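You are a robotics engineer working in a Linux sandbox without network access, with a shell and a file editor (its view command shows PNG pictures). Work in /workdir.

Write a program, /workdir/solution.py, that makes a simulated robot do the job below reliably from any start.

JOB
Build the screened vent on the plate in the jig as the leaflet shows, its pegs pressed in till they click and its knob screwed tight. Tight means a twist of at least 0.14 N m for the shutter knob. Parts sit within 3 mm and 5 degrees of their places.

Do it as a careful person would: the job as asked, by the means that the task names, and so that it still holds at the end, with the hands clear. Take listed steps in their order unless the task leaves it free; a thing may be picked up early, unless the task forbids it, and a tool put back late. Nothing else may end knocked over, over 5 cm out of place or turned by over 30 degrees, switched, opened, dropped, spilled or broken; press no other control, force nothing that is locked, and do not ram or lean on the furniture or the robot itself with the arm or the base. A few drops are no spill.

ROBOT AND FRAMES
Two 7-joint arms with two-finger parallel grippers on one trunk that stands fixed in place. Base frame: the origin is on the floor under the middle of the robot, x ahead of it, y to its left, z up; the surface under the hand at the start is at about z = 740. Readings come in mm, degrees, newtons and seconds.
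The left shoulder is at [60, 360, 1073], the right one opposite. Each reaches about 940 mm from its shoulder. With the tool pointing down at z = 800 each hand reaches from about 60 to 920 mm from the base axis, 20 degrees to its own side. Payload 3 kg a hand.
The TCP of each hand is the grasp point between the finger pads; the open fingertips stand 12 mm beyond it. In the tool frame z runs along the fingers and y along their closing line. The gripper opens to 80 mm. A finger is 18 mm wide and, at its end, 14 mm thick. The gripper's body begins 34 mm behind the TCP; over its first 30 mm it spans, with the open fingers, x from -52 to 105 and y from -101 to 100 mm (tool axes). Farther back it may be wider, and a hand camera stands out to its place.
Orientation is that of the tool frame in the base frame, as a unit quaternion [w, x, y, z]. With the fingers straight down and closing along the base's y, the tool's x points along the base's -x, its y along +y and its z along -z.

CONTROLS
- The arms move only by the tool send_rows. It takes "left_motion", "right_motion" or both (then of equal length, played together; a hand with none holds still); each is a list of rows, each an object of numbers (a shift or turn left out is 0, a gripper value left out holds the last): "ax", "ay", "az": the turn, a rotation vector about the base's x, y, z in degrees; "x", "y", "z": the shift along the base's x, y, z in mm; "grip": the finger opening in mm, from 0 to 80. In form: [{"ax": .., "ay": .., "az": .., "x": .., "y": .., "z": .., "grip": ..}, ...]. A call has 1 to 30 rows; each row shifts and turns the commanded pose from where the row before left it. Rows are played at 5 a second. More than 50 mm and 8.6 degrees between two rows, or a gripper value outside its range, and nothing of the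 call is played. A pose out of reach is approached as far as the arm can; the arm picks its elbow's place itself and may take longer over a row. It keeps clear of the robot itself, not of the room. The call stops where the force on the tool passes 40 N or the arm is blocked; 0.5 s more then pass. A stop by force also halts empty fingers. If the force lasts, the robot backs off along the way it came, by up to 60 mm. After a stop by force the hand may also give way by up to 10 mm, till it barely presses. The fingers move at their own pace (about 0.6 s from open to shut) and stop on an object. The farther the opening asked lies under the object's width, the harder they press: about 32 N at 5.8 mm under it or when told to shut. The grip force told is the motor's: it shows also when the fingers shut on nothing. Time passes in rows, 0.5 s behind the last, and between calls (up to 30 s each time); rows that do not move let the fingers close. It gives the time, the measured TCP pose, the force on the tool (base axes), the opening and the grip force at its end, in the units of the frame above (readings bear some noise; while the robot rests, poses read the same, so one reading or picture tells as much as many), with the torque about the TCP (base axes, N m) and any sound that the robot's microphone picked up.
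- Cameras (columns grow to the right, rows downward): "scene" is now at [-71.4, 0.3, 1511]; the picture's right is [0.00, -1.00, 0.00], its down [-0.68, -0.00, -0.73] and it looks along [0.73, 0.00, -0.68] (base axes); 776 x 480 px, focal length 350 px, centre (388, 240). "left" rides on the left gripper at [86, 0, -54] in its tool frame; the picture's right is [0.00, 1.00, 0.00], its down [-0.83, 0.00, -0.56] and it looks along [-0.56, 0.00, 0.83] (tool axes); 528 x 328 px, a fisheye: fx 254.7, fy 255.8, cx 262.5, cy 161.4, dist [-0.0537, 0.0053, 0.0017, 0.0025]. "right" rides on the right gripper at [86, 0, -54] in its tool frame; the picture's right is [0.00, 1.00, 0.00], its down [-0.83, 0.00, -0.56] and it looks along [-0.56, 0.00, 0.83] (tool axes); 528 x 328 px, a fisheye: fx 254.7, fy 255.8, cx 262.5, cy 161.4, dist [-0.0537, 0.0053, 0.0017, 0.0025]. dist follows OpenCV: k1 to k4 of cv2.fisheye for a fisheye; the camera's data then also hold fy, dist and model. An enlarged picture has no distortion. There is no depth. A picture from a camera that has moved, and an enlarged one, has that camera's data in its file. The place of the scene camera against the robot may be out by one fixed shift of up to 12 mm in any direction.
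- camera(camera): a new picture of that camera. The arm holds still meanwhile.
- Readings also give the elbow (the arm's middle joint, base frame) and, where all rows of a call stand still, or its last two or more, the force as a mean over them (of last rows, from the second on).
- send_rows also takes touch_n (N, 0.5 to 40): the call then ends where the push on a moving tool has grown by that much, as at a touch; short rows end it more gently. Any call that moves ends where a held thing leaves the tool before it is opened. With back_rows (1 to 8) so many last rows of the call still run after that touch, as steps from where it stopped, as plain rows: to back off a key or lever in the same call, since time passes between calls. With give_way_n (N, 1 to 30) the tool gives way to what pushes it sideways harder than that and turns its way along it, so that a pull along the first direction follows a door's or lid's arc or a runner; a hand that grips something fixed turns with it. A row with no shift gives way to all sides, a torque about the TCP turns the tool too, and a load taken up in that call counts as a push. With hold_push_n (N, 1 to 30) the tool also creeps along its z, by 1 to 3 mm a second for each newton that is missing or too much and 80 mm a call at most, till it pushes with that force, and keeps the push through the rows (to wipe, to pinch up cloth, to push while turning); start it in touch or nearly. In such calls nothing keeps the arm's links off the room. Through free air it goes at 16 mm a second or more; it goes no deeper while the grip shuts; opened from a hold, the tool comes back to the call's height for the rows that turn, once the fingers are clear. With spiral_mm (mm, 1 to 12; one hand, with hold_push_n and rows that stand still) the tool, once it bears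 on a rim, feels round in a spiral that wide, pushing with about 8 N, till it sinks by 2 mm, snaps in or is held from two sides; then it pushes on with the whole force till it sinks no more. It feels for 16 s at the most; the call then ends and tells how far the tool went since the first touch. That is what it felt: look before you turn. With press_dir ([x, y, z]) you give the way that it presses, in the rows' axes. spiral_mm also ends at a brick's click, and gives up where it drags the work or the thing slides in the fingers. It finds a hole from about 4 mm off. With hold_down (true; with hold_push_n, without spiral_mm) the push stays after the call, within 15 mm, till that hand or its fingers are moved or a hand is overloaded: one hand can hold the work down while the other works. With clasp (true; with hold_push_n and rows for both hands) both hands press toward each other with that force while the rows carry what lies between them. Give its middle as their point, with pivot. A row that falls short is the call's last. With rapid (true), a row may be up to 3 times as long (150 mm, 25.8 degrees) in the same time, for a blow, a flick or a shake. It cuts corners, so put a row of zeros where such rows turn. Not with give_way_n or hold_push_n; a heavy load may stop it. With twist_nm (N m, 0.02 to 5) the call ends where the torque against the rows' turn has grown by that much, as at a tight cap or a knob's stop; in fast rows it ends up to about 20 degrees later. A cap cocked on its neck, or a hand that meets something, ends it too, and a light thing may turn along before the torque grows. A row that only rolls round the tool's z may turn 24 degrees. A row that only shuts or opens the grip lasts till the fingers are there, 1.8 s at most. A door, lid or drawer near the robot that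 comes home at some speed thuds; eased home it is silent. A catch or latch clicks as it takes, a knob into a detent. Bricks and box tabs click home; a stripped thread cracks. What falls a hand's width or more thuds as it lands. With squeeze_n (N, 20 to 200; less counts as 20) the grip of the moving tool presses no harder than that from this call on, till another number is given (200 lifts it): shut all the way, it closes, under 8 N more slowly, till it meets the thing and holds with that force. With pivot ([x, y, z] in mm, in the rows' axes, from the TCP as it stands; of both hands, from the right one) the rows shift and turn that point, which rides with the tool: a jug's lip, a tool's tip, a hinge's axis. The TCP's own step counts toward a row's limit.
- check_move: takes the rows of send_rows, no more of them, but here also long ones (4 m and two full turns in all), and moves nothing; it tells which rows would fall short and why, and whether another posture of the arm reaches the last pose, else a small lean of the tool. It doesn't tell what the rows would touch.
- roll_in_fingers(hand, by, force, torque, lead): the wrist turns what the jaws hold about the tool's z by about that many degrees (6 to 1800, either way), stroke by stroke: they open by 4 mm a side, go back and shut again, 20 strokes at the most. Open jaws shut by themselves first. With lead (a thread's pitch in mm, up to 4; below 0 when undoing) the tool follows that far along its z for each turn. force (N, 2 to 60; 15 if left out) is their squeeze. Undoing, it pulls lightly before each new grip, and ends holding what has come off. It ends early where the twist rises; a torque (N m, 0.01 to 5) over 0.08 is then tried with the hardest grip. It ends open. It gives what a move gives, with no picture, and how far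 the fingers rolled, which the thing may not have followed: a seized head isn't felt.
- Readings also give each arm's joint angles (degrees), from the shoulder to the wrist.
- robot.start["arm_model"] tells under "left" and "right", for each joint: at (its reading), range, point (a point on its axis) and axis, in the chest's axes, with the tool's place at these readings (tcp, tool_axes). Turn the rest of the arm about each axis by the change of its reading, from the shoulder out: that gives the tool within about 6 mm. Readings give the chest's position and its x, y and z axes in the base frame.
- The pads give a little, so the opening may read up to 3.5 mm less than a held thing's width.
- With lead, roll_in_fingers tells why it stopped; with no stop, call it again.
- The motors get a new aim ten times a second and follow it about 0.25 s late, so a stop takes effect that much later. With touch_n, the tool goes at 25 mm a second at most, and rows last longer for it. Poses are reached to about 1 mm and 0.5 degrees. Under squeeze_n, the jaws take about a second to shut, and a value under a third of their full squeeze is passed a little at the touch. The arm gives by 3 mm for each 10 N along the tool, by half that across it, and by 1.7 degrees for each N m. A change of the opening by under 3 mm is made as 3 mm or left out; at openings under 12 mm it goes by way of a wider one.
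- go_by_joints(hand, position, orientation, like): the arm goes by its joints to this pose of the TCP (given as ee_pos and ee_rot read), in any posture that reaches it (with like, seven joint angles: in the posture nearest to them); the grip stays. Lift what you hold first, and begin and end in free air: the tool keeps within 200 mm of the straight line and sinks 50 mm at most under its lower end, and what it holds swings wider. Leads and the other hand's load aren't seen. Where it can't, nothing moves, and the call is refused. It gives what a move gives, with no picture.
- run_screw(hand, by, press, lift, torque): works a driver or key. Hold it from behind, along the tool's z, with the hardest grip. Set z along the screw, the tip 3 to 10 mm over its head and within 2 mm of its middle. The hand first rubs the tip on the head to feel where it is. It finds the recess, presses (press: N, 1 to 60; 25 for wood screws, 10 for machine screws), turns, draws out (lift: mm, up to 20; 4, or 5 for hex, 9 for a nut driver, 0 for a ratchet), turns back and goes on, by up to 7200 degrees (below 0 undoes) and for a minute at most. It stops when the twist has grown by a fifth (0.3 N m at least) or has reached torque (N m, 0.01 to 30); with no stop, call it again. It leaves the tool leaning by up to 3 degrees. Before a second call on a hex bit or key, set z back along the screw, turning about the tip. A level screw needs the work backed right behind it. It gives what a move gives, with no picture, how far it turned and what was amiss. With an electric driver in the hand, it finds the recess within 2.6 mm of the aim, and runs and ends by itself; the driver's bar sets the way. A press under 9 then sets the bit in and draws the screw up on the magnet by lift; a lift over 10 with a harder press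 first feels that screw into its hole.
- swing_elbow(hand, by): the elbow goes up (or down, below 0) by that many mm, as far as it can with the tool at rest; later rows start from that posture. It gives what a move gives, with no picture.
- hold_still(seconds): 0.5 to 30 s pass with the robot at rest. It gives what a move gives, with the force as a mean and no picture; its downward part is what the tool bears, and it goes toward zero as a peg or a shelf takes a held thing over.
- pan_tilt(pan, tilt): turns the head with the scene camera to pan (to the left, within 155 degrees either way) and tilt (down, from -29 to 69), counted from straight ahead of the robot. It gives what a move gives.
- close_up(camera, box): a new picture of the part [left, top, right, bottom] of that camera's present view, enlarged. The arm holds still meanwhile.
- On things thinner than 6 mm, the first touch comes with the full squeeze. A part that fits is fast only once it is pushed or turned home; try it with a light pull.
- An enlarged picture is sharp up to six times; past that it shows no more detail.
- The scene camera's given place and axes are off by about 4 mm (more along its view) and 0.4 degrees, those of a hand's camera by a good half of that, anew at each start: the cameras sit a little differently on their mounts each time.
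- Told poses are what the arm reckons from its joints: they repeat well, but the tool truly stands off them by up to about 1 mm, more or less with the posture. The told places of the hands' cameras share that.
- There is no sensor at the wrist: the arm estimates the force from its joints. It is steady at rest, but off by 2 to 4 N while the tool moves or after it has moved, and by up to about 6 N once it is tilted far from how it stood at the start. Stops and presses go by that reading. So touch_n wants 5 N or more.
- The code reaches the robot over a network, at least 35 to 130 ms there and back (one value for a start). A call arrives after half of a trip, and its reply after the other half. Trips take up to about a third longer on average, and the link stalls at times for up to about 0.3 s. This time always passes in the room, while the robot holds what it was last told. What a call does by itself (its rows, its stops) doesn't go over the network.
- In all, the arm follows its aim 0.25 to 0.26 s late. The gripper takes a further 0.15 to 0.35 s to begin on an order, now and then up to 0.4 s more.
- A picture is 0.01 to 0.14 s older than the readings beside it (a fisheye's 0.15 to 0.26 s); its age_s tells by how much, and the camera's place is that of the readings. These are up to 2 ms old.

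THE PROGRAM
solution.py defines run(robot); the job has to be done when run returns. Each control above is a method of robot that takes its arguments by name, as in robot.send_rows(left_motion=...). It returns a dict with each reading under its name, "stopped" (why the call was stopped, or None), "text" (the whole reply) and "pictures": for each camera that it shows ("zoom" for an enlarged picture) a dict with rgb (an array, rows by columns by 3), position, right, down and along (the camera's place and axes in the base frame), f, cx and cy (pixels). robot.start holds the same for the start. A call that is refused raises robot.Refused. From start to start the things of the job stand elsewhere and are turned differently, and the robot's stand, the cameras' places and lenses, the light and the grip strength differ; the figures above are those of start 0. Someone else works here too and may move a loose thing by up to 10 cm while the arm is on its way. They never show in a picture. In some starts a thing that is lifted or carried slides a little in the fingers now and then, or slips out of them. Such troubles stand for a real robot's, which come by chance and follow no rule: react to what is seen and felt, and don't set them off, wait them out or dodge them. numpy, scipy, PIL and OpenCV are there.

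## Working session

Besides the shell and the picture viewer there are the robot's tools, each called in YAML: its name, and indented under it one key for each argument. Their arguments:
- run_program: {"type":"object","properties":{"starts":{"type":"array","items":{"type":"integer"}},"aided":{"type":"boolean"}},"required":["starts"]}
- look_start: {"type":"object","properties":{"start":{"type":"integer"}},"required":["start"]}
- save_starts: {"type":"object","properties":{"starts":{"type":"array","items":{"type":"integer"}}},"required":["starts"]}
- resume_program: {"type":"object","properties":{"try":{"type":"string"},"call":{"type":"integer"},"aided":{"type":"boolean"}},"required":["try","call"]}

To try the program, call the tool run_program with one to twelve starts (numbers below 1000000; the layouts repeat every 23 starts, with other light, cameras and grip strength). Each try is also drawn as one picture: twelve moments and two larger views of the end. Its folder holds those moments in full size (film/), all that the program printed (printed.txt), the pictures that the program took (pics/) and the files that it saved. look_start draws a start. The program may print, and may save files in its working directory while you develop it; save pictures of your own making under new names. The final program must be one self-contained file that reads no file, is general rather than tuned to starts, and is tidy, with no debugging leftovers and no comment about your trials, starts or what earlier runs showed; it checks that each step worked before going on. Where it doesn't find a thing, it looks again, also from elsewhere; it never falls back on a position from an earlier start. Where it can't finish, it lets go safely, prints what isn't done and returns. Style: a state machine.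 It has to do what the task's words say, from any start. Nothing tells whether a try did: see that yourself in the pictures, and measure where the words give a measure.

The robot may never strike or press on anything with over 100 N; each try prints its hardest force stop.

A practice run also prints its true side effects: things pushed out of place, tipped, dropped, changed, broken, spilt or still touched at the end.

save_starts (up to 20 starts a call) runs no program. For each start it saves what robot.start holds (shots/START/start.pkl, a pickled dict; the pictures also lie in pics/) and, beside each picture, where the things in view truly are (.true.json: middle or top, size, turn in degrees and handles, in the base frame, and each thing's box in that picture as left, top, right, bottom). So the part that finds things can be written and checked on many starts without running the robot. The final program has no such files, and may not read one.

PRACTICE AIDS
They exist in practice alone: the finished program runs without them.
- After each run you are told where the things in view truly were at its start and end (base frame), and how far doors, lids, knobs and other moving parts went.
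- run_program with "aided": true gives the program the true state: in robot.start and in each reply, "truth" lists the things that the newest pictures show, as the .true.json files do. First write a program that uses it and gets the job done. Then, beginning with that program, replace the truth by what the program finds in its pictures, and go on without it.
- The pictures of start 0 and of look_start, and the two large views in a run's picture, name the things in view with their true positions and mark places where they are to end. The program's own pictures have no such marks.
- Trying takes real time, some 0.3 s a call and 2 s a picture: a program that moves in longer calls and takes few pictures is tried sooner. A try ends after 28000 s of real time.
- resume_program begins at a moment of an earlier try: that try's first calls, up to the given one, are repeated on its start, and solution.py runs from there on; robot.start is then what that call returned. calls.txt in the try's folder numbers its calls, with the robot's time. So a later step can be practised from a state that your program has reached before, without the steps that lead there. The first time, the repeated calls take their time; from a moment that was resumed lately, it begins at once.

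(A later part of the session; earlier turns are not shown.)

```bash
cd /workdir; cat src/e_bench.py src/f_grasps.py
```

```text
# ---------------------------------------------------------------- what stands on the bench

TABLE_HEIGHT = 740.0
TABLE = Boxes.spanning((250, 1400, -900, 900, 640, TABLE_HEIGHT))
HEADROOM = Boxes.spanning((250, 1400, -900, 900, 640, TABLE_HEIGHT + 28))
FIRST_VIEW, SECOND_VIEW = {"slant": 28}, {"slant": 11, "aside": 0.25}
WORK_MIDDLE, WORK_HALF = np.array([700, 0, TABLE_HEIGHT]), np.array([310, 580])


class Habit(NamedTuple):
    """How a shape lies: its stances as (height, tilt), the yaws that look different, the least score of a true fit,
    and the heights of what it is looked for on, besides the table."""
    stances: tuple
    yaws: range
    least_score: float
    perches: tuple = ()


HABITS = {
    JIG: Habit(((PLATE_HIGH, 0),), range(-90, 90, 3), 0.5),
    RACK: Habit(((0, 0),), range(0, 180, 3), 0.35),
    STAND: Habit(((0, 0),), range(0, 180, 3), 0.3),
    LEAFLET: Habit(((0, 0),), range(-30, 31, 3), 0.2),
    SCREEN: Habit(((0, 0), (14, 0)), range(0, 180, 3), 0.55, (28,)),
    SHUTTER: Habit(((0, 0), (10, 0)), range(0, 180, 3), 0.42, (28,)),
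    GUIDE: Habit(((0, 0),), range(0, 180, 3), 0.37, (14, 35)),
    KNOB: Habit(((0, 0), (11, 80)), range(0, 360, 15), 0.45, (14, 28, 42)),
    PEG: Habit(((8, 82),), range(0, 360, 10), 0.36, (14, 28, 42)),
}


def lying(shape, place, yaw, stance=0):
    """The pose of a shape that lies on the table."""
    height, tilt = HABITS[shape].stances[stance]
    return pose((*place[:2], TABLE_HEIGHT + height), turn(Z * yaw) @ turn(Y * tilt))


def laid_flat(shape, t):
    """The most similar pose in which the shape lies on the table."""
    poses = [lying(shape, t[:3, 3], heading(t[:3, 1]) - 90, stance) for stance in range(len(HABITS[shape].stances))]
    return min(poses, key=lambda flat: apart(flat, t)[1])


def square(middle, half):
    return middle + np.array([(a * half, b * half, 0) for a in SIDES for b in SIDES])


def spot(shape, view, middle, half, cell, blockers, count, perched=True):
    """The likeliest poses of a shape that lies within an area, on the table or on top of the blockers."""
    habit, found = HABITS[shape], []
    tops = blockers.corners()[..., 2].max(1, initial=0) - TABLE_HEIGHT
    for floor in (0, *habit.perches * perched):
        perches = blockers[np.abs(tops - floor) <= 7]
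        if floor and not (perches.distance(middle) < 1.5 * max(half) + 30).any():
            continue
        for stance, (_, tilt) in enumerate(habit.stances[:1] if floor else habit.stances):
            yaws = habit.yaws if tilt or not shape.turned else (0,)
            poses = [raised(lying(shape, (0, 0), yaw, stance), floor) for yaw in yaws]
            level = apply(poses[0], shape.boxes.middle[0])[2] if shape is not LEAFLET else TABLE_HEIGHT + 50
            found += [(score, t) for score, t in
                      detect(shape, view, poses, middle, half, level, cell, blockers[tops > floor + 7], count)
                      if not floor or (perches.distance(t[:3, 3]) < 20).any()]
    return sorted(found, key=lambda entry: -entry[0])[:count]


def settle(shape, start, views, blockers):
    """Fits a shape that lies level or leans on something, whichever way round."""
    level = pose(start[:3, 3], laid_flat(shape, start)[:3, :3])
    levels = [level, turned(level, Z * 180, level[:3, 3])] if shape is GUIDE else [level]
    flat = best_of(fit(shape, t, views, blockers, (5, 5, 3, 0, 0, 5)) for t in levels)
    if shape in (JIG, RACK, STAND):
        return flat
    leans = ([(0, -20, 11), (0, 0, 0), (0, 11, 0), (0, 22, 0), (0, 33, 0)] if shape is PEG else
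             itertools.product((-6, 0, 6), (-7, 0, 7), [0]))
    starts = [raised(flat.pose @ pose(rotation=turn((roll, pitch, 0))), lift) for roll, pitch, lift in leans]
    leaning_fit = best_of(fit(shape, t, views, blockers) for t in [start, *starts])
    return flat if flat.score > leaning_fit.score - 0.04 else leaning_fit


def sightings(shape, starts, views, blockers, strictness):
    """The fits from the starts that can be believed, best first. A peg is also no darker than what is around it."""
    def pale(t):
        view, points = views[0], apply(t, np.outer([-31, -27, -23, -19, -15, -2, -1, 0, 1, 2], Z))
        shades = sample(view.shade.mean(2), view.project(points)[None])[0, view.shows(points, blockers)]
        return len(shades) > 3 and np.percentile(shades, 25) > 0.8 * np.percentile(view.shade.mean(2), 60)

    fits = [settle(shape, t, views, blockers) for t in starts]
    return sorted((found for found in fits if found.score > strictness * HABITS[shape].least_score
                   and (shape is not PEG or pale(found.pose))), key=lambda found: -found.score)


class Thing:
    """A shape at a pose, which is rough until it has been seen from close by and does not count while it is missing.

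    A part is started once it is on its seat, and built in once it sits right. Misses counts the grasps that failed.
    Members are the things that it is put together from, if any.
    """

    def __init__(self, shape, t=None, members=()):
        self.shape, self.pose, self.members, self.rough, self.missing = shape, t, members, True, t is None
        self.started, self.built_in, self.misses, self.vain_searches = False, False, 0, 0

    @property
    def strictness(self):
        """A thing that stays missing may be one that shows poorly, so less is asked of its fit."""
        return 0.9 ** np.clip(self.vain_searches, 1, 3)

    @property
    def boxes(self):
        return self.shape.boxes.at(self.pose)

    @property
    def corners(self):
        return self.boxes.corners().reshape(-1, 3)

    @property
    def middle(self):
        return self.corners.mean(0)

    def put(self, t):
        """Takes the pose; a turned part's frame is spun so that its y axis is level."""
        level = np.cross(Z, t[:3, 2])
        if self.shape.turned and np.linalg.norm(level) > 0.2:
            t = pose(t[:3, 3], np.column_stack([np.cross(unit(level), t[:3, 2]), unit(level), t[:3, 2]]))
        self.pose = t


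class Bench:
    """The things on the bench, and the looking that finds them."""

    def __init__(self, link):
        self.link, self.things = link, []
        self.hands = [Hand(link, "left"), Hand(link, "right")]
        self.scene_camera = camera_pose(link.lenses["scene"])
        self.scene_shift = np.zeros(3)

    def all(self, shape):
        return [thing for thing in self.things if thing.shape is shape and not thing.missing]

    def standing(self, without):
        held = [hand.part for hand in self.hands]
        return [thing for thing in self.things if not thing.missing and thing not in (*without, *held)]

    def loose(self, near=None, within=0):
        """The parts that lie about; or those within a distance of a given part, nearest first."""
        parts = [part for part in self.standing([near]) if part.shape in PARTS and not part.started]
        if near is None:
            return parts
        gaps = {part: near.shape.boxes.clearance(near.pose, part.boxes, within)[0] for part in parts}
        return sorted((part for part in parts if gaps[part] < within), key=gaps.get)

    def boxes(self, *without):
        return sum((thing.boxes for thing in self.standing(without)), NOTHING)

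    def blockers(self, *without):
        """The boxes that are known to block the sight."""
        return sum((thing.shape.screens.at(thing.pose) if len(thing.shape.screens) else thing.boxes
                    for thing in self.standing(without) if not thing.rough), NOTHING)

    def has_room(self, thing, t, slack):
        """Whether a thing could be at a pose without sinking into the table or into what is known to stand there."""
        twins = [other.middle for other in self.all(thing.shape) if other is not thing and not other.rough]
        rebate = GUIDE_REBATE * (thing.shape in (GUIDE, SHUTTER))
        return (thing.shape.boxes.clearance(t, self.blockers(thing) + TABLE)[0] > -slack - rebate
                and all(np.linalg.norm(middle - Thing(thing.shape, t).middle) > 9 for middle in twins))

    def park(self, hand, unwind=False):
        if apart(hand.aim, hand.home)[0] > 20:
            try:
                hand.travel(hand.home, self.boxes() + HEADROOM)
            except OutOfReach:
                hand.move(raised(hand.aim, max(hand.home[2, 3] - hand.aim[2, 3], 0)))
                unwind = True
        if unwind or hand.wound_up:
            hand.unwind()

    def travel(self, hand, target):
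        """Brings a hand to a pose over the bench, with the other one out of the way."""
        self.park(next(other for other in self.hands if other is not hand))
        if hand.wound_up:
            self.park(hand)
        try:
            hand.travel(target, self.boxes() + HEADROOM)
        except OutOfReach:
            self.park(hand, unwind=True)
            hand.travel(target, self.boxes() + HEADROOM)

    def nearest_hand(self, point):
        return min(self.hands, key=lambda hand: np.linalg.norm(point - hand.shoulder))

    def look_down(self, point, half, slant=22, aside=0.0):
        """A view from above of a square about the point, which lies at that slant and aside from the tool's z."""
        hand = self.nearest_hand(point)
        toward, obstacles = hand.outward(point), self.boxes() + HEADROOM
        first_lean = np.clip((np.linalg.norm((point - hand.shoulder)[:2]) - 500) / 10, 0, 30)
        for extra, less, more in itertools.product((0, 35, 70), (0, 10, 20), (0, -8, 8, -16)):
            rotation = leaning(toward + 180 + 20 * hand.sign, first_lean + more, toward)
            back = -rotation @ turn(-Y * (slant - less)) @ Z + aside * hand.sign * direction(toward + 90)
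            eye = point + (max(190.0, 2.1 * half) + extra) * back
            target = pose(eye - rotation @ CAMERA_MOUNT[:3, 3], rotation)
            if np.isfinite(hand.strain(target)[0]) and hand_boxes(80).clearance(target, obstacles)[0] > 13:
                break
        if hand.gap < 70:
            hand.grip(80)
        self.travel(hand, target)
        return hand.look(square(point, half))

    def measure(self, thing, guess=None):
        """Looks from two sides at a thing, where it was last seen or is guessed to be; tells whether it is there."""
        shape, blockers = thing.shape, self.blockers(thing)
        scope = (70, 70) if shape is STAND else (25, 25) if shape.turned else (35, 35)
        views, starts = [], [thing.pose if guess is None else guess]
        for way, strictness, slack in ((FIRST_VIEW, 1.0, 14), (SECOND_VIEW, 0.93, 6)):
            views.append(self.look_down(Thing(shape, starts[0]).middle, shape.radius + 15, **way))
            starts += [t for _, t in spot(shape, views[-1], starts[0][:3, 3], scope, 2 - shape.turned, blockers, 4)]
            seen = [found for found in sightings(shape, starts, views, blockers, strictness * thing.strictness)
                    if self.has_room(thing, found.pose, slack)]
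            log('   seen', len(views), fmt(seen[0]) if seen else None, truth(shape.name, (seen[0].pose if seen else starts[0])[:3, 3]))
            if not seen:
                return False
            starts = [found.pose for found in seen[:2]]
        thing.put(starts[0])
        thing.rough = thing.missing = False
        level = laid_flat(shape, thing.pose)
        if thing.pose[2, 3] - level[2, 3] < 2.8 and apart(level, thing.pose)[1] < 0.5:
            thing.put(fit(shape, level, views, blockers, (3, 3, 0, 0, 0, 2)).pose)
        return True

    def locate(self, thing):
        thing.started = False
        if not self.measure(thing):
            raise Trouble(f"the {thing.shape.name} is no longer where it was")

    def scene_view(self, middle, half):
        for hand in self.hands:
            self.park(hand)
        corners = middle + np.array([(a * half[0], b * half[1], 0) for a in SIDES for b in SIDES])
        picture = self.link.zoom("scene", shifted(self.scene_camera, self.scene_shift), corners)
        return View(picture, shifted(camera_pose(picture), self.scene_shift))

    def guesses(self, shape, views, count):
        """Likely places of a shape in the scene camera's views, given with the areas that they cover; best first."""
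        small, blockers, found, kept = shape.turned, self.boxes(), [], []
        tilt = 4 if shape in (SHUTTER, PEG) else 0
        for view, middle, half in views:
            for score, t in spot(shape, view, middle, half, 1.5 if small else 3, blockers, 5 if small else 70, False):
                better = fit(shape, t, [view], blockers, (6, 6, 0, tilt, tilt, 5), 2.5 if small else 6)
                found.append((score * better.score, better.pose))
        for _, t in sorted(found, key=lambda entry: -entry[0]):
            if (all(apart(t, other)[0] > 0.6 * shape.radius for other in kept)
                    and (shape in (SCREEN, SHUTTER, STAND) or shape.boxes.clearance(t, blockers)[0] > -9)):
                kept.append(t)
        return kept[:count]

    def overview(self):
        return [(self.scene_view(WORK_MIDDLE, WORK_HALF), WORK_MIDDLE, WORK_HALF)]

    def tiles(self):
        half = WORK_HALF / (2, 4)
        middles = [WORK_MIDDLE + (a * half[0], b * half[1], 0) for a in SIDES for b in (-3, -1, 1, 3)]
        return [(self.scene_view(middle, half + 20), middle, half + 5) for middle in middles]

    def sweep(self, thing):
        """Searches the bench with the hands' cameras, outward from where the thing was last seen; gives its guesses."""
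        shape, around = thing.shape, WORK_MIDDLE if thing.pose is None else thing.middle
        nudge = 35 * direction(140 * thing.vain_searches) * (thing.vain_searches > 0)
        places = [nudge + (x, y, TABLE_HEIGHT + 10) for x in (430, 590, 750, 900) for y in range(-510, 511, 170)]
        for place in sorted(places, key=lambda place: np.linalg.norm(place - around)):
            view, blockers = self.look_down(place, 75 + shape.radius), self.blockers()
            starts = [t for _, t in spot(shape, view, place, (90, 90), 1.2 if shape.turned else 2.5, blockers, 5)]
            yield from (found.pose for found in sightings(shape, starts, [view], blockers, thing.strictness))

    def search(self, shape):
        """Looks for the things of a shape that are missing: first with the head, then with the hands."""
        wanted = [thing for thing in self.things if thing.shape is shape and thing.missing]
        if not wanted:
            return
        guesses = self.guesses(shape, self.tiles() if shape.turned else self.overview(), len(wanted) + 3)
        for guess in itertools.chain(guesses, self.sweep(wanted[0])):
            known = any(np.linalg.norm(other.middle - Thing(shape, guess).middle) < 14 for other in self.all(shape))
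            if not known and self.measure(wanted[0], guess):
                wanted.pop(0)
            if not wanted:
                return
        for thing in wanted:
            thing.vain_searches += 1

    def take_stock(self, doubtful):
        """Measures anew the parts that may have moved, and searches for all that are missing."""
        for part in doubtful:
            part.rough = True
        for part in doubtful:
            part.missing = not self.measure(part)
        for shape in PARTS:
            self.search(shape)

    def survey(self):
        """Finds the fixtures and the parts. The jig, seen from close by, tells how far the head's camera is out."""
        def guess(shape, middle=WORK_MIDDLE, half=WORK_HALF):
            poses = self.guesses(shape, [(view, middle, half)], 1)
            if not poses:
                raise Trouble(f"the {shape.name} was not found")
            self.things.append(Thing(shape, poses[0]))
            return self.things[-1]

        self.things, self.scene_shift = [], np.zeros(3)
        view = self.scene_view(WORK_MIDDLE, WORK_HALF)
        jig, rack, screen, _ = (guess(shape) for shape in (JIG, RACK, SCREEN, SHUTTER))
        stand, rough_place = guess(STAND, screen.middle, (110, 110)), jig.pose[:3, 3]
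        guess(LEAFLET, rough_place + 160 * X, (110, 220))
        if not (self.measure(jig) or any(self.measure(jig, t) for t in self.sweep(jig))):
            raise Trouble("the jig was not found")
        self.scene_shift = np.clip(jig.pose[:3, 3] - rough_place, -30, 30) * [1, 1, 0]
        for thing in self.things[1:]:
            thing.pose = shifted(thing.pose, self.scene_shift)
        self.measure(rack)
        self.take_stock(self.loose())
        self.measure(stand)
        self.things += [Thing(shape) for shape in (GUIDE, GUIDE, KNOB, PEG, PEG, PEG, PEG)]
        self.take_stock([])

# ---------------------------------------------------------------- grasps

TIP_CENTRE, TIP_RADIUS = np.array([0, 0, 7.0]), 4.5
BODY = PALM + WRIST + CAMERA_BODY


class Grasps(NamedTuple):
    """Tool poses in a part's frame, the part's width there, the opening to come with, and what each costs."""
    tools: np.ndarray
    widths: np.ndarray
    openings: np.ndarray
    costs: np.ndarray

    @classmethod
    def of(cls, entries):
        return cls(*(np.array(column) for column in zip(*entries)))

    def best(self, costs, count):
        """The cheapest few at the given costs."""
        order = np.argsort(costs)[:count]
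        order = order[np.isfinite(costs[order])]
        return Grasps(self.tools[order], self.widths[order], self.openings[order], costs[order])


class Plan(NamedTuple):
    """Which hand takes a part how, and the pose that it is to bring it to."""
    cost: float = np.inf
    hand: Hand = None
    grasp: np.ndarray = None
    width: float = 0.0
    opening: float = 0.0
    goal: np.ndarray = None


def cheapest(plans):
    return min(plans, key=lambda plan: plan.cost, default=Plan())


def fingertips_at(point, rotation):
    """The tool pose that has the lowest line of the pads at the point."""
    drop = TIP_RADIUS + 4.25 * abs(rotation[2, 0])
    return pose(np.add(point, Z * drop) - rotation @ TIP_CENTRE, rotation)


def bar_grasps(shape, depths, rolls=(0,)):
    """Grasps across a long part's width, leaning about the closing line.

    The first depth is the best, and so are grasps from which the hand's camera looks down on an end of the part.
    """
    length, width, high = 2 * shape.boxes.half[0]
    entries = []
    for share, lean, flip, depth, roll in itertools.product(
            np.clip(np.linspace(-0.45, 0.45, 11), -0.42, 0.42), range(-40, 41, 10), (0, 180), depths, rolls):
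        tool = fingertips_at((share * length, 0, high - depth), turn(X * roll) @ turn(Y * lean) @ turn(Z * flip) @ DOWN)
        marks = apply(inverse(tool @ CAMERA_MOUNT), [(side * (length / 2 - 25), 0, high) for side in SIDES])
        blind = not any(abs(down) < 0.68 * ahead for _, down, ahead in marks) or (tool @ CAMERA_MOUNT)[2, 3] < 55
        cost = (share / 0.25) ** 2 + (lean / 28) ** 2 + (roll / 6) ** 2 + 2 * (1 - depth / depths[0]) + 1.5 * blind
        entries += [(tool, width, width + slack, cost + (slack < 8)) for slack in (5, 9)]
    return Grasps.of(entries)


def round_grasps(height, width, leans, best_lean=0):
    """Grasps of something round that stands upright, with the fingertips at that height; a lean raises the camera."""
    return Grasps.of((fingertips_at(Z * height, turn(Z * yaw) @ turn(Y * lean) @ DOWN), width, width + slack,
                      ((lean - best_lean) / 24) ** 2 + (slack < 8))
                     for yaw in range(0, 360, 15) for lean in leans for slack in (6, 12))


def peg_grasps_to_insert():
    """Grasps of the head that slant toward the tip, with the camera behind the head."""
    back = inverse(lying(PEG, (0, 0), 0))
    return Grasps.of((back @ fingertips_at((-1, 0, TABLE_HEIGHT + 1.5), turn(Y * lean) @ turn(Z * 180) @ DOWN),
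                      16, 16 + slack, ((lean - 28) / 8) ** 2 + (slack < 8))
                     for lean in (22, 28, 32) for slack in (6, 10))


def peg_grasps_to_carry(peg):
    """Grasps of a lying peg by its head, by its shank or, more or less askew, by its two ends."""
    holds = [(Z * z, depth, skew, width, width + abs(skew) / 4, (skew / 14) ** 2 + 1.5 * (depth < 6))
             for z, width, depth in ((0, 16, 6), (0, 16, 3.5), (-13, 8, 4.3), (-20, 8, 3.3)) for skew in (-20, 0, 20)]
    holds += [((0, aside + np.clip(skew / 10, -2, 2), -15), 4.3, skew + 90, PEG_LONG - (skew / 17) ** 2,
               PEG_LONG - (skew / 17) ** 2, 2 + (skew / 18) ** 2 + abs(aside) / 3)
              for skew in range(-40, 41, 5) for aside in (-4, -2, 0, 2, 4) if abs(aside) <= 5 - abs(skew) / 8]
    entries, back, along = [], inverse(peg), heading(peg[:3, 2])
    for (middle, depth, yaw, width, span, cost), lean, flip, slack in itertools.product(
            holds, (-45, -30, -15, 0, 15, 30, 45), (0, 180), (6, 10)):
        rotation = turn(Z * (along + yaw)) @ turn(Y * lean) @ turn(Z * flip) @ DOWN
        point = np.maximum(apply(peg, middle) - Z * depth, (-np.inf, -np.inf, TABLE_HEIGHT + 1))
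        tool = back @ fingertips_at(point, rotation)
        entries.append((tool, width, span + slack, cost + (lean / 28) ** 2 + (slack < 8)))
    return Grasps.of(entries)


def rate(hand, grasps, t, obstacles, own):
    """The cost of each grasp of a part at pose t, by reach and clearance; infinite where it cannot be made."""
    tools = t @ grasps.tools
    costs = hand.strain(tools) if len(tools) else np.zeros(0)
    for opening in np.unique(grasps.openings):
        some = np.isfinite(costs) & (grasps.openings == opening)
        if some.any():
            fingers = finger_boxes(opening)
            below = fingers.clearance(tools[some], obstacles, 1)
            aside = fingers.clearance(raised(tools[some], 4), obstacles, 4)
            body = BODY.clearance(tools[some], obstacles + own.at(t), 14)
            costs[some] += np.where((below > 0.1) & (aside > 0.8) & (body > 2.5),
                                    0.7 * (4 - aside) + ((14 - body) / 8) ** 2, np.inf)
    return costs


def pointing_poses(sides=(0,)):
    """Poses that have the lowest point of the shut fingers (side 0), or of one open finger, at the origin."""
    entries = []
    for yaw, lean, side in itertools.product(range(0, 360, 15), (-30, -20, -12, 0, 12, 20, 28, 34, 40), sides):
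        rotation = turn(Z * yaw) @ turn(Y * lean) @ DOWN
        tip = rotation[:, 0] * [4.25, 4.25, 0] * np.sign(lean) + 47 * side * rotation[:, 1]
        entries.append((fingertips_at(tip, rotation), 14 if side else 28, 80 * abs(side), (lean / 20) ** 2 + abs(side)))
    return Grasps.of(entries)
```

```bash
cd /workdir; cat src/g_handling.py
```

```text
# ---------------------------------------------------------------- taking and putting down

HOVER = 45.0
STAGING_COST, TIGHT_COST = 4.0, 6.0
STAGES = [np.array([x, y, TABLE_HEIGHT]) for x in (480, 420, 540) for y in range(-330, 331, 55)]


def grasps_to_carry(part):
    if part.shape is PEG:
        return peg_grasps_to_carry(part.pose)
    if part.shape is KNOB:
        return round_grasps(19, 31, range(-60, 61, 15))
    depths = {SCREEN: (4.2,), SHUTTER: (9.5, 7), GUIDE: (14, 9, 5)}[part.shape]
    return bar_grasps(part.shape, depths, (0,) if part.shape is SCREEN else (0, -8, 8, -14, 14))


def last_grasps(grasps, endings):
    """For each hand, the grasps that serve best at the goal."""
    return {hand: grasps.best(costs, 25) for hand, (costs, _) in endings.items()}


def still_there(part, seen):
    """Whether a fit bears out where a part was just measured; from low down a pale peg shows few of its edges."""
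    least = HABITS[part.shape].least_score * (0.45 if part.shape is PEG else 0.7)
    return seen.share > least and apart(seen.pose, part.pose)[0] < 5


def as_tilted(part, t):
    """The pose in which a part, tilted as it is now, touches the table where it is to lie at pose t."""
    rotation = t[:3, :3] @ laid_flat(part.shape, part.pose)[:3, :3].T @ part.pose[:3, :3]
    lowest = part.shape.boxes.at(pose(rotation=rotation)).corners()[..., 2].min()
    return pose((*t[:2, 3], TABLE_HEIGHT - lowest), rotation)


class Handling:
    """Plans and makes the moves that bring a part from one place to another."""

    def __init__(self, bench):
        self.bench = bench

    def rate(self, hand, grasps, part, t=None):
        """Rates grasps of a part at a pose, or else where it lies, where each miss asks for more room."""
        t, margin = (part.pose, min(part.misses, 2)) if t is None else (t, 0)
        return rate(hand, grasps, t, self.bench.boxes(part).grown(margin) + TABLE, part.shape.boxes)

    def endings(self, part, grasps, goals):
        """For each hand, each grasp's least cost at the goals (pairs of pose and cost), and which goal that is."""
        table = {hand: np.array([self.rate(hand, grasps, part, t) + cost for t, cost in goals])
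                 for hand in self.bench.hands}
        return {hand: (grasps.costs + costs.min(0), costs.argmin(0)) for hand, costs in table.items()}

    def plan_direct(self, part, grasps, goals, endings):
        plans = []
        for hand, (costs, which) in endings.items():
            costs = costs + self.rate(hand, grasps, part)
            i = costs.argmin()
            plans.append(Plan(costs[i], hand, grasps.tools[i], grasps.widths[i], grasps.openings[i],
                              goals[which[i]][0]))
        return cheapest(plans)

    def free_stages(self, part):
        """Poses on the table, near the robot, where the part would lie well clear of everything."""
        yaws = range(0, 360, 30)
        others, places = self.bench.boxes(part), []
        for place in sorted(STAGES, key=lambda place: abs(place[1] - part.middle[1] / 2) + 3 * abs(place[0] - 480)):
            poses = np.array([lying(part.shape, place, yaw) for yaw in yaws])
            poses = poses[part.shape.boxes.clearance(poses, others, 50) >= 50]
            places += [poses] if len(poses) else []
        return places

    def plan_by_stages(self, part, lasts):
        """The best move to a free place where the part can be taken anew with one of the last grasps of a hand."""
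        carry = grasps_to_carry(part)
        firsts = {hand: carry.best(carry.costs + self.rate(hand, carry, part), 40)
                  for hand in self.bench.hands}
        plans = []
        for rank, poses in enumerate(self.free_stages(part)[:14]):
            for t in poses:
                onward = min(np.min(last.costs + self.rate(hand, last, part, t), initial=np.inf)
                             for hand, last in lasts.items())
                goals = (0, t), (2, as_tilted(part, t))
                for (hand, first), (extra, goal) in itertools.product(firsts.items(), goals):
                    if np.isfinite(onward) and len(first.costs):
                        costs = first.costs + self.rate(hand, first, part, goal)
                        i = costs.argmin()
                        cost = costs[i] + extra + onward + 0.1 * rank + apart(part.pose, t)[1] / 400
                        plans.append(Plan(cost, hand, first.tools[i], first.widths[i], first.openings[i], goal))
            if rank >= 2 and np.isfinite(cheapest(plans).cost):
                break
        return cheapest(plans)

    def tightness(self, part, carry, t=None):
        """The least cost of taking a part at a pose, or else where it lies."""
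        return min(np.min(carry.costs + self.rate(hand, carry, part, t)) for hand in self.bench.hands)

    def free_runs(self, part):
        """For each way in which a part can be slid to a place where it can be taken: the best length and its cost."""
        others, carry, runs = self.bench.boxes(part), grasps_to_carry(part), np.arange(20, 141, 15)
        carry, leeway = carry.best(carry.costs, 200), min(part.shape.boxes.clearance(part.pose, others)[0], 0) - 4
        for way in map(direction, range(0, 360, 15)):
            ends = np.array([shifted(part.pose, way * run) for run in runs])
            rooms = part.shape.boxes.clearance(ends, others)
            costs = [self.tightness(part, carry, t) + run / 40 - room / 6 for t, run, room in
                     zip(ends[np.minimum.accumulate(rooms) > leeway], runs, rooms)]
            if np.isfinite(costs).any():
                yield way, runs[np.argmin(costs)], min(costs)

    def plan_push(self, part):
        """The best push out of a tight place, from the plan's grasp to its goal; a peg may be hooked by its head."""
        obstacles, pushers, plans = self.bench.boxes(part).grown(-1.5) + TABLE, pointing_poses((0, -1, 1)), []
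        corners, centre = part.corners, np.average(part.boxes.middle, 0, part.boxes.half.prod(1))
        levels = [corners[:, 2].min() + 0.22 * np.ptp(corners[:, 2])] + [part.pose[2, 3] + 4.2] * (part.shape is PEG)
        for (way, run, cost), (hooked, level) in itertools.product(self.free_runs(part), enumerate(levels)):
            along, across = np.abs(way @ pushers.tools[:, :3, :2]).T
            behind = np.max((centre - corners[corners[:, 2] > level]) @ way)
            behind += 2 + (9 - 5 * hooked) * along + pushers.widths / 2 * across
            starts = pose((*centre[:2], level)) @ pushers.tools
            starts[:, :3, 3] -= np.outer(behind, way)
            sweeps = pushers._replace(tools=starts)
            for hand in self.bench.hands:
                costs = np.zeros(len(starts))
                for by in np.linspace(0, run + 2, 5):
                    costs = np.maximum(costs, rate(hand, sweeps, pose(way * by), obstacles, NOTHING))
                    i = np.argmin(costs + pushers.costs)
                    if by > min(run, 45):
                        plans.append(Plan(costs[i] + pushers.costs[i] + cost + 3 * hooked + 5 * (by < run), hand,
                                          starts[i], 0, pushers.openings[i], shifted(starts[i], way * by)))
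        return cheapest(plans)

    def push(self, part, plan):
        hand, way = plan.hand, plan.goal[:3, 3] - plan.grasp[:3, 3]
        self.bench.travel(hand, raised(plan.grasp, HOVER))
        view = hand.look(part.boxes.grown(8).corners())
        seen = self.see_thing(view, part, part.pose)
        if not still_there(part, seen):
            return
        hand.grip(plan.opening)
        start = shifted(plan.grasp, (seen.pose[:3, 3] - part.pose[:3, 3]) * [1, 1, 0])
        hand.shift(view.tool, raised(start, 12), 12, touch_n=12)
        if hand.correct(start, 2, touch_n=8):
            raise Trouble(f"the fingers met something beside the {part.shape.name}")
        log('   pushing from', fmt(hand.tool), fmt(start))
        hand.move(shifted(hand.aim, way), 3, touch_n=9)
        part.pose = shifted(part.pose, (hand.tool[:3, 3] - start[:3, 3]) * [1, 1, 0])
        hand.move(shifted(hand.aim, -2 * unit(way)), 2)
        hand.move(raised(hand.aim, HOVER), 12)

    def move_neighbour(self, part):
        """Puts aside the nearest loose part that can be taken, if one lies close by; tells whether it did."""
        for other in self.bench.loose(part, 110):
            self.bench.locate(other)
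            carry = grasps_to_carry(other)
            plan = self.plan_by_stages(other, dict.fromkeys(self.bench.hands, carry.best(carry.costs, 25)))
            if np.isfinite(plan.cost):
                self.stage(other, plan)
                return True
        return False

    def make_room(self, part):
        """Finds a part, and gets it out of a place that is too tight for the fingers or where they kept failing."""
        self.bench.locate(part)
        for _ in range(6):
            cost = self.tightness(part, grasps_to_carry(part)) + 2 * TIGHT_COST * (part.misses >= 2)
            plan = self.plan_push(part) if cost > TIGHT_COST else Plan()
            log('   tight', round(cost, 1))
            if plan.cost < cost:
                neighbours, part.misses = self.bench.loose(part, 40), 0
                self.push(part, plan)
                self.bench.take_stock(neighbours)
            elif np.isfinite(cost) or not self.move_neighbour(part):
                return
            self.bench.locate(part)

    def see_thing(self, view, thing, expected, hand=None):
        """Fits a standing thing in one view, close to where it is expected."""
        small = thing.shape.turned
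        freedom = (3, 3, 0.3, 0.2, 0.2, 4) if small else (3, 3, 2 if thing.shape is SCREEN else 0.1, 0.05, 0.05, 2)
        held = hand.load.at(view.tool).grown(1) if hand else NOTHING
        return fit(thing.shape, expected, [view], self.bench.blockers(thing, *thing.members) + held, freedom)

    def see_held(self, hand, margin=8):
        """Measures how the part sits in the fingers; gives the view."""
        hand.check_hold()
        view = hand.look(hand.load.at(hand.tool).grown(margin).corners())
        shape, expected = hand.part.shape, view.tool @ inverse(hand.grasp)
        if shape.turned:
            seen = best_of(fit(shape, shifted(expected, by * view.camera[:3, 1]), [view], NOTHING,
                               (0.5, 1.5, 0.05, 0.1, 0.1, 0.1), 2.5, view.camera[:3, :3]) for by in (0, -3, 3))
        else:
            seen = fit(shape, expected, [view], NOTHING, (3, 1, 3, 1, 4, 1), 2.5, view.tool[:3, :3])
        log('   held', fmt(seen), 'moved', fmt(inverse(expected) @ seen.pose))
        if seen.share > 0.7 * HABITS[shape].least_score:
            hand.grasp = inverse(seen.pose) @ view.tool
        return view

    def close_in(self, part, seen, plan, unloaded):
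        """Brings the open fingers exactly to a thin part, without bearing on what it lies on."""
        hand = plan.hand
        for _ in range(3):
            if hand.reading("contact_force")[2] > unloaded + 3.5:
                hand.move(raised(hand.aim, 1.5), 1.5, rest=1)
                return
            view = hand.look(part.boxes.grown(8).corners())
            seen = self.see_thing(view, part, seen.pose)
            if not still_there(part, seen):
                raise Trouble(f"the {part.shape.name} is not between the fingers")
            lack = (seen.pose @ plan.grasp - view.tool)[:3, 3]
            if abs(lack[2]) < 0.5 and np.linalg.norm(lack) < 1.2:
                return
            hand.shift(view.tool, shifted(view.tool, 0.8 * lack), 2, touch_n=9)

    def pick(self, part, plan):
        """Takes a part and lifts it a little; false if it no longer lay as planned."""
        hand = plan.hand
        if hand.gap < 70:
            hand.grip(80)
        self.bench.travel(hand, raised(part.pose @ plan.grasp, HOVER))
        view = hand.look(part.boxes.grown(8).corners())
        seen = self.see_thing(view, part, part.pose)
        part.misses += 1
        if not still_there(part, seen):
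            return False
        hand.grip(plan.opening)
        target = seen.pose @ plan.grasp
        hand.shift(view.tool, raised(target, 12), 12, touch_n=12)
        unloaded = hand.reading("contact_force")[2]
        if hand.correct(target, 2.5, touch_n=9) and apart(hand.tool, target)[0] > 2.5:
            raise Trouble(f"the fingers met something beside the {part.shape.name}")
        if part.shape is SCREEN:
            self.close_in(part, seen, plan, unloaded)
        hand.grip(0)
        if not -4 < hand.gap - plan.width < 2.5:
            raise Trouble(f"the fingers missed the {part.shape.name}")
        hand.part, hand.grasp, part.misses = part, plan.grasp, 0
        stopped = hand.move(raised(hand.aim, 25), 6)
        if stopped:
            raise Trouble(stopped)
        self.see_held(hand)
        return True

    def let_go(self, hand, opening):
        part = hand.part
        part.put(hand.tool @ inverse(hand.grasp))
        hand.part = None
        hand.grip(opening)
        hand.move(raised(hand.aim, HOVER), 12)

    def set_down(self, plan):
        """Lays the held part on the table at the plan's goal."""
        hand, part = plan.hand, plan.hand.part
        target = plan.goal @ hand.grasp
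        self.bench.travel(hand, raised(target, HOVER))
        hand.correct(raised(target, 8), 12, touch_n=12)
        hand.correct(raised(target, 1.2), 1.5, touch_n=6)
        self.let_go(hand, plan.opening + 4)
        part.pose = plan.goal

    def recover(self, hand):
        """Gets a hand clear after a step that did not work; what it still holds goes back to where it lay."""
        part = hand.part
        if part and hand.gap < 3:
            last = hand.tool @ inverse(hand.grasp)
            hand.part, part.pose = None, raised(last, part.pose[2, 3] - last[2, 3])
        if not hand.part and 0.5 < hand.gap < 70:
            hand.grip(hand.gap + 6)
        hand.aim = hand.tool
        if hand.tool[2, 3] < TABLE_HEIGHT + 130:
            hand.move(raised(hand.aim, HOVER), 10)
        if hand.part:
            self.set_down(Plan(hand=hand, opening=hand.gap + 6, goal=part.pose))

    def stage(self, part, plan):
        if self.pick(part, plan):
            self.set_down(plan)

    def fetch(self, part, grasps, goals):
        """Takes a part so that it can go to one of the goals, laying it down and taking it anew if that is better."""
        endings = self.endings(part, grasps, goals)
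        for attempt in range(6):
            self.make_room(part)
            direct = self.plan_direct(part, grasps, goals, endings)
            floor = min(costs.min() for costs, _ in endings.values())
            staged = Plan()
            if direct.cost > floor + STAGING_COST * (1 + attempt):
                staged = self.plan_by_stages(part, last_grasps(grasps, endings))
            if staged.cost + STAGING_COST < direct.cost:
                self.stage(part, staged)
            elif np.isinf(direct.cost):
                part.misses += 1
                raise Trouble(f"the {part.shape.name} cannot be taken where it lies")
            elif self.pick(part, direct):
                return direct
        raise Trouble(f"the {part.shape.name} could not be taken")

    def clear_away(self, part, grasps, goals):
        """Moves a part to a free place from which it can go on to one of the goals."""
        self.make_room(part)
        plan = self.plan_by_stages(part, last_grasps(grasps, self.endings(part, grasps, goals)))
        if np.isinf(plan.cost):
            part.misses += 1
            raise Trouble(f"the {part.shape.name} cannot be taken where it lies")
        self.stage(part, plan)

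    def line_up(self, hand, base, goal, tolerance):
        """Brings the held part to a pose given in the frame of a standing thing, seeing both in one picture."""
        seen = base.pose
        for attempt in range(4):
            view = self.see_held(hand, 25)
            seen = self.see_thing(view, base, seen, hand).pose
            target = seen @ goal @ hand.grasp
            corners = hand.load.corners().reshape(-1, 3)
            lack = apply(target, corners) - apply(view.tool, corners)
            log('   lack', lack.mean(0).round(2), np.abs(lack).max(0).round(2))
            if np.abs(lack / (1, 1, 2)).max() < tolerance:
                return
            stopped = hand.shift(view.tool, between(view.tool, target, 1 if attempt == 0 else 0.8)[0], 4, touch_n=10)
            if stopped:
                raise Trouble(stopped)

    def lower(self, hand, floor, pace=1.5, beyond=7.0):
        """Lowers the held part till it bears; gives how far its origin then is above the floor."""
        def height():
            return (hand.tool @ inverse(hand.grasp))[2, 3] - floor

        hand.move(raised(hand.aim, -max(height(), 0) - beyond), pace, touch_n=6)
        hand.check_hold()
        log('   height', round(height(), 1))
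        return height()

    def plan_at(self, t, grasps, without=()):
        """The best of the grasps, with either hand, of something that stays where it is."""
        obstacles, plans = self.bench.boxes(*without) + TABLE, []
        for hand in self.bench.hands:
            costs = grasps.costs + rate(hand, grasps, t, obstacles, NOTHING)
            i = costs.argmin()
            plans.append(Plan(costs[i], hand, grasps.tools[i], grasps.widths[i], grasps.openings[i], t))
        if np.isinf(cheapest(plans).cost):
            raise Trouble("the fingers cannot get there")
        return cheapest(plans)
```

```bash
cd /workdir; sed -n 1,250p src/h_job.py
```

```text
# ---------------------------------------------------------------- the job

POCKET_DEEP, SHUTTER_BACK = 5.5, 1.2
PEG_STARTED, PRESS_FORCE = 14.0, 33.0
STUD_TOP, KNOB_SEAT, KNOB_STARTED = SHUTTER_THICK + STUD_HIGH, SHUTTER_THICK - 1, 6.5
THREAD_PITCH, THREAD_TURN, STROKE = 1.0, 6.2 * 360, 100.0
TIGHT_TWIST, JAM_TWIST = 0.3, 0.9
MOST_VISITS = 12


class State(enum.Enum):
    SURVEY = "finding the jig"
    SCREEN = "the screen"
    SHUTTER = "the shutter"
    CLEAR = "clearing the room round the jig"
    FAR_GUIDE = "the far guide"
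    NEAR_GUIDE = "the near guide"
    PEGS = "the pegs"
    KNOB = "the knob"
    TIGHTEN = "tightening the knob"
    CHECK = "the last check"
    DONE = "done"


class Seat:
    """Where a part belongs in the jig's frame, turned by any of the yaws, and the part that was last put there."""

    def __init__(self, shape, place, yaws):
        self.shape, self.place, self.yaws = shape, np.array(place, float), yaws
        self.part, self.presses, self.clicked = None, 0, False

    @property
    def started(self):
        return bool(self.part and self.part.started)

    def goals(self, plate, shift=(0, 0, 0), tips=(0,)):
        """Poses in which the part may be let go, with their costs; it may be tipped outward where reach asks for it."""
        lift = self.shape.boxes.half[0, 1] * np.sin(np.radians(tips))
        return [(plate @ pose(self.place + shift + Z * up, turn(Y * -tip) @ turn(Z * yaw)), 0.55 * tip)
                for yaw in self.yaws for tip, up in zip(tips, lift)]

    def offsets(self, t):
        """How far the corners of a long part, or the origin of a round one, lie from the seat at pose t."""
        marks = self.shape.boxes.corners()[0] * (not self.shape.turned)
        return min((apply(t, marks) - apply(seat, marks) for seat, _ in self.goals(np.eye(4))), key=np.linalg.norm)


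def seated_fit(shape, place, last, views, blockers, level):
    """Fits a part on its seat, from the seat's place and the part's last pose; like edges may lie close together."""
    if shape.turned:
        return best_of(fit(shape, pose((x, y, place[2] + up)), views, blockers, (3, 3, 4, 0, 0, 0))
                       for x, y in (place[:2], last[:2, 3]) for up in range(0, 25, 4))
    if level:
        return best_of(fit(shape, last @ pose(X * by), views, blockers, (3, 3, 1, 0, 0, 1)) for by in range(-32, 33, 4))
    found = settle(shape, last, views, blockers)
    if shape is not SCREEN:
        return found
    rim = pose((*found.pose[:2, 3], place[2] + POCKET_DEEP / 2), turn(Z * heading(found.pose[:3, 0])))
    starts = [rim @ pose((by, 0, up), turn(Y * pitch))
              for by in np.arange(-10, 11, 2.5) for up, pitch in ((-2.7, 0), (0, -2), (0, 2), (2.7, 0))]
    return best_of([found, *(fit(shape, t, views, blockers, (3, 3, 2, 2, 2, 2), 2) for t in starts)])


class Job:
    """The steps of the job. Each does a piece of work, or sees that it is done, and gives the next state."""

    def __init__(self, robot):
        self.bench = Bench(Link(robot))
        self.handling = Handling(self.bench)
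        self.screen = Seat(SCREEN, (0, 0, -POCKET_DEEP), (90, -90))
        self.shutter = Seat(SHUTTER, (0, 0, 0), (90, -90))
        self.far_guide, self.near_guide = Seat(GUIDE, (GUIDE_X, 0, 0), (-90,)), Seat(GUIDE, (-GUIDE_X, 0, 0), (90,))
        self.pegs = [Seat(PEG, (a * HOLE_X, b * HOLE_Y, GUIDE_THICK + PEG_HEAD / 2), range(0, 360, 10))
                     for a in (1, -1) for b in SIDES]
        self.knob, self.turn_left = Seat(KNOB, (0, 0, KNOB_SEAT), (0,)), THREAD_TURN

    @property
    def jig(self):
        return self.bench.all(JIG)[0]

    def see_plate(self, views):
        """The plate's pose as it appears in the views; once the guides hide much of it, they help to tell."""
        guides = [seat.part for seat in (self.far_guide, self.near_guide) if seat.part and seat.part.built_in]
        shape, fitted = (JIG_WITH_GUIDES, guides) if len(guides) == 2 else (JIG, [])
        found = fit(shape, self.jig.pose, views, self.bench.blockers(self.jig, *fitted), (3, 3, 2, 0, 0, 0.3))
        return found.pose if found.score > 0.25 else self.jig.pose

    def holds(self, seat, limits, shift=(0, 0, 0), level=False):
        """Looks whether the part that was put on a seat sits there, within the limits along the plate's axes.

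        It also notes whether the part is at least started. A part that is held down is known to be level.
        """
        part = seat.part
        if part is None:
            return False
        views = [self.bench.look_down(apply(self.jig.pose, seat.place), max(seat.shape.radius + 30, 70), **way)
                 for way in (FIRST_VIEW, SECOND_VIEW)]
        plate = self.see_plate(views)
        last = plate @ inverse(self.jig.pose) @ part.pose
        found = seated_fit(seat.shape, apply(plate, seat.place), last, views, self.bench.blockers(part), level)
        offsets = np.abs(seat.offsets(inverse(plate) @ found.pose) - shift).max(0)
        log('holds', fmt(found), offsets.round(1), 'plate', (plate - self.jig.pose)[:3, 3].round(1), truth(seat.shape.name, found.pose[:3, 3]))
        part.started = (found.score > 0.8 * HABITS[seat.shape].least_score
                        and np.all(offsets < (12, 28 if level else 12, 26)))
        part.built_in = part.started and np.all(offsets < limits)
        if part.started:
            part.pose, part.rough, part.missing = self.jig.pose @ inverse(plate) @ found.pose, False, False
        if part.built_in and not seat.shape.turned:
            height = apply(self.jig.pose, seat.place)[2]
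            part.pose = pose((*part.pose[:2, 3], height), turn(Z * heading(part.pose[:3, 0])))
        return part.built_in

    def bring(self, seat, grasps, goals):
        """Fetches the handiest part for a seat; gives the plan."""
        def handiness(part):
            plan = self.handling.plan_direct(part, grasps, goals, self.handling.endings(part, grasps, goals))
            return plan.cost, part.middle[0]

        parts = [part for part in self.bench.all(seat.shape) if not part.built_in]
        if not parts:
            raise Trouble(f"a {seat.shape.name} is missing")
        return self.handling.fetch(min(parts, key=handiness) if len(parts) > 1 else parts[0], grasps, goals)

    def hover(self, plan, height, tolerance):
        """Holds the part at a height over its goal."""
        self.bench.travel(plan.hand, raised(plan.goal @ plan.hand.grasp, 25))
        self.handling.line_up(plan.hand, self.jig, raised(inverse(self.jig.pose) @ plan.goal, height), tolerance)

    def leave(self, seat, plan):
        for other in (self.far_guide, self.near_guide, *self.pegs):
            if other.part is plan.hand.part:
                other.part = None
        seat.part, seat.presses, seat.clicked = plan.hand.part, 0, False
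        seat.part.started = True
        self.handling.let_go(plan.hand, plan.opening)

    def survey(self):
        for hand in self.bench.hands:
            self.bench.park(hand)
            hand.calibrate()
        self.bench.survey()
        return State.SCREEN

    def point_at(self, point, without, height):
        """Brings shut fingers to a height over a point; gives the hand."""
        plan = self.handling.plan_at(pose(point), pointing_poses(), without)
        hand, tool = plan.hand, plan.goal @ plan.grasp
        self.bench.travel(hand, raised(tool, height + 15))
        hand.grip(0)
        hand.correct(raised(tool, height), 5)
        return hand

    def rub_screen_in(self):
        """Slides a screen that rests on the pocket's rim to the middle, under a light finger."""
        part = self.screen.part
        lack = (self.jig.pose[:3, 3] - part.middle) * [1, 1, 0]
        top = np.maximum(apply(part.pose, Z * SCREEN_THICK), (-np.inf, -np.inf, self.jig.pose[2, 3] + 1))
        hand = self.point_at(top, [part], 8)
        hand.move(raised(hand.aim, -18), 1.5, touch_n=6)
        hand.move(raised(hand.aim, -1.5), 1.5)
        hand.move(shifted(hand.aim, lack + unit(lack)), 1.0)
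        log('dragged', fmt(hand.tool), hand.reading('contact_force'), truth('screen'))
        hand.rub(2.5 * X, 2.5 * Y, 1.5)
        log('rubbed', fmt(hand.tool), hand.reading('contact_force'), truth('screen'))
        hand.move(raised(hand.aim, HOVER), 12)
        part.pose = shifted(part.pose, lack)
        self.screen.presses += 1

    def fit_screen(self):
        """The screen's height shows poorly; the more often it has been rubbed in, the less is asked of that."""
        if self.holds(self.screen, (1.6, 1.6, min(2.4 + self.screen.presses, 5.5))):
            return State.SHUTTER
        if self.screen.started and self.screen.presses < 6:
            self.rub_screen_in()
            return State.SCREEN
        plan = self.bring(self.screen, bar_grasps(SCREEN, (3.2,)), self.screen.goals(self.jig.pose, Z * 4.3))
        self.hover(plan, 6, 0.8)
        self.handling.lower(plan.hand, plan.goal[2, 3])
        plan.hand.rub(2.2 * X, 2.2 * Y, 3)
        self.leave(self.screen, plan)
        return State.SCREEN

    def fit_shutter(self):
        """The shutter goes down a little toward the robot, which leaves more room for the far guide."""
        if self.holds(self.shutter, (2.6, 6, 5.5), -2 * SHUTTER_BACK * X):
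            return State.CLEAR
        goals = self.shutter.goals(self.jig.pose, -SHUTTER_BACK * X)
        plan = self.bring(self.shutter, bar_grasps(SHUTTER, (8, 6)), goals)
        self.hover(plan, 4, 0.7)
        self.handling.lower(plan.hand, plan.goal[2, 3])
        self.leave(self.shutter, plan)
        return State.SHUTTER

    def peg_task(self, seat):
        return peg_grasps_to_insert(), seat.goals(self.jig.pose, Z * (PEG_LONG - PEG_HEAD - PEG_STARTED))

    def knob_task(self):
        """The knob is best held with the camera high, since it then tells best how far the knob is from the stud."""
        return round_grasps(20, 31, range(-30, 31, 10), 30), [
            (self.jig.pose @ pose(self.knob.place + Z * KNOB_STARTED, turn(Z * yaw)), 0) for yaw in range(0, 360, 45)]

    def clear(self):
        """Small parts beside the jig are moved away while the hand can still get at them."""
        self.bench.take_stock([])
        for part in self.bench.all(PEG) + self.bench.all(KNOB):
            if self.jig.boxes.distance(part.middle).min() < 70:
                seat = min(self.pegs, key=lambda seat: np.linalg.norm(apply(self.jig.pose, seat.place) - part.middle))
                self.handling.clear_away(part, *(self.peg_task(seat) if part.shape is PEG else self.knob_task()))
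                return State.CLEAR
        return State.FAR_GUIDE

    def slide_shutter(self, height, width, to_guide=False):
        """Takes the shutter by its stud or knob and slides it to the middle, and on to the far guide if asked."""
        part, (away, along) = self.shutter.part, self.jig.pose[:3, :2].T
        grasps = round_grasps(SHUTTER_THICK + height, width, range(-30, 31, 10))
        plan = self.handling.plan_at(part.pose, grasps, [part, self.knob.part])
        hand = plan.hand
        self.bench.travel(hand, raised(part.pose @ plan.grasp, 30))
        view = hand.look(part.boxes.grown(25).corners())
        seen = self.handling.see_thing(view, part, part.pose).pose
        middle = seen[:3, 3] + self.jig.pose[:3, 3] - part.pose[:3, 3]
        hand.grip(plan.opening)
        hand.shift(view.tool, seen @ plan.grasp, 4, touch_n=9)
        hand.grip(0)
        for _ in range(4):
            seen = self.handling.see_thing(hand.look(part.boxes.grown(25).corners()), part, seen).pose
            lack = (middle - seen[:3, 3]) @ along
            log('slide lack', round(lack, 1), truth('shutter'))
            if abs(lack) < 0.8:
                break
            before = hand.tool
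            hand.move(shifted(hand.aim, lack * along), 1.5, rest=1, touch_n=12)
            seen = shifted(seen, hand.tool[:3, 3] - before[:3, 3])
        part.pose = shifted(seen, self.jig.pose[:3, 3] - middle)
        if to_guide:
            lack = (middle - seen[:3, 3]) @ away
            hand.move(shifted(hand.aim, (lack + 5.5) * away), 1.0, touch_n=8)
            part.pose = shifted(part.pose, lack * away)
        hand.grip(plan.opening)
        hand.move(raised(hand.aim, HOVER), 12)

    def guide_task(self, seat):
        inward = -np.sign(seat.place[0])
        tips = (0, 4, 8, 11) if inward < 0 else (0,)
        return bar_grasps(GUIDE, (5.5,)), seat.goals(self.jig.pose, 0.9 * inward * X, tips)

    def take_off_stray_guide(self, seat):
        for part in self.bench.all(GUIDE):
            on_jig = self.jig.boxes.distance(part.middle).min() < 20 and part.middle[2] > self.jig.pose[2, 3]
```

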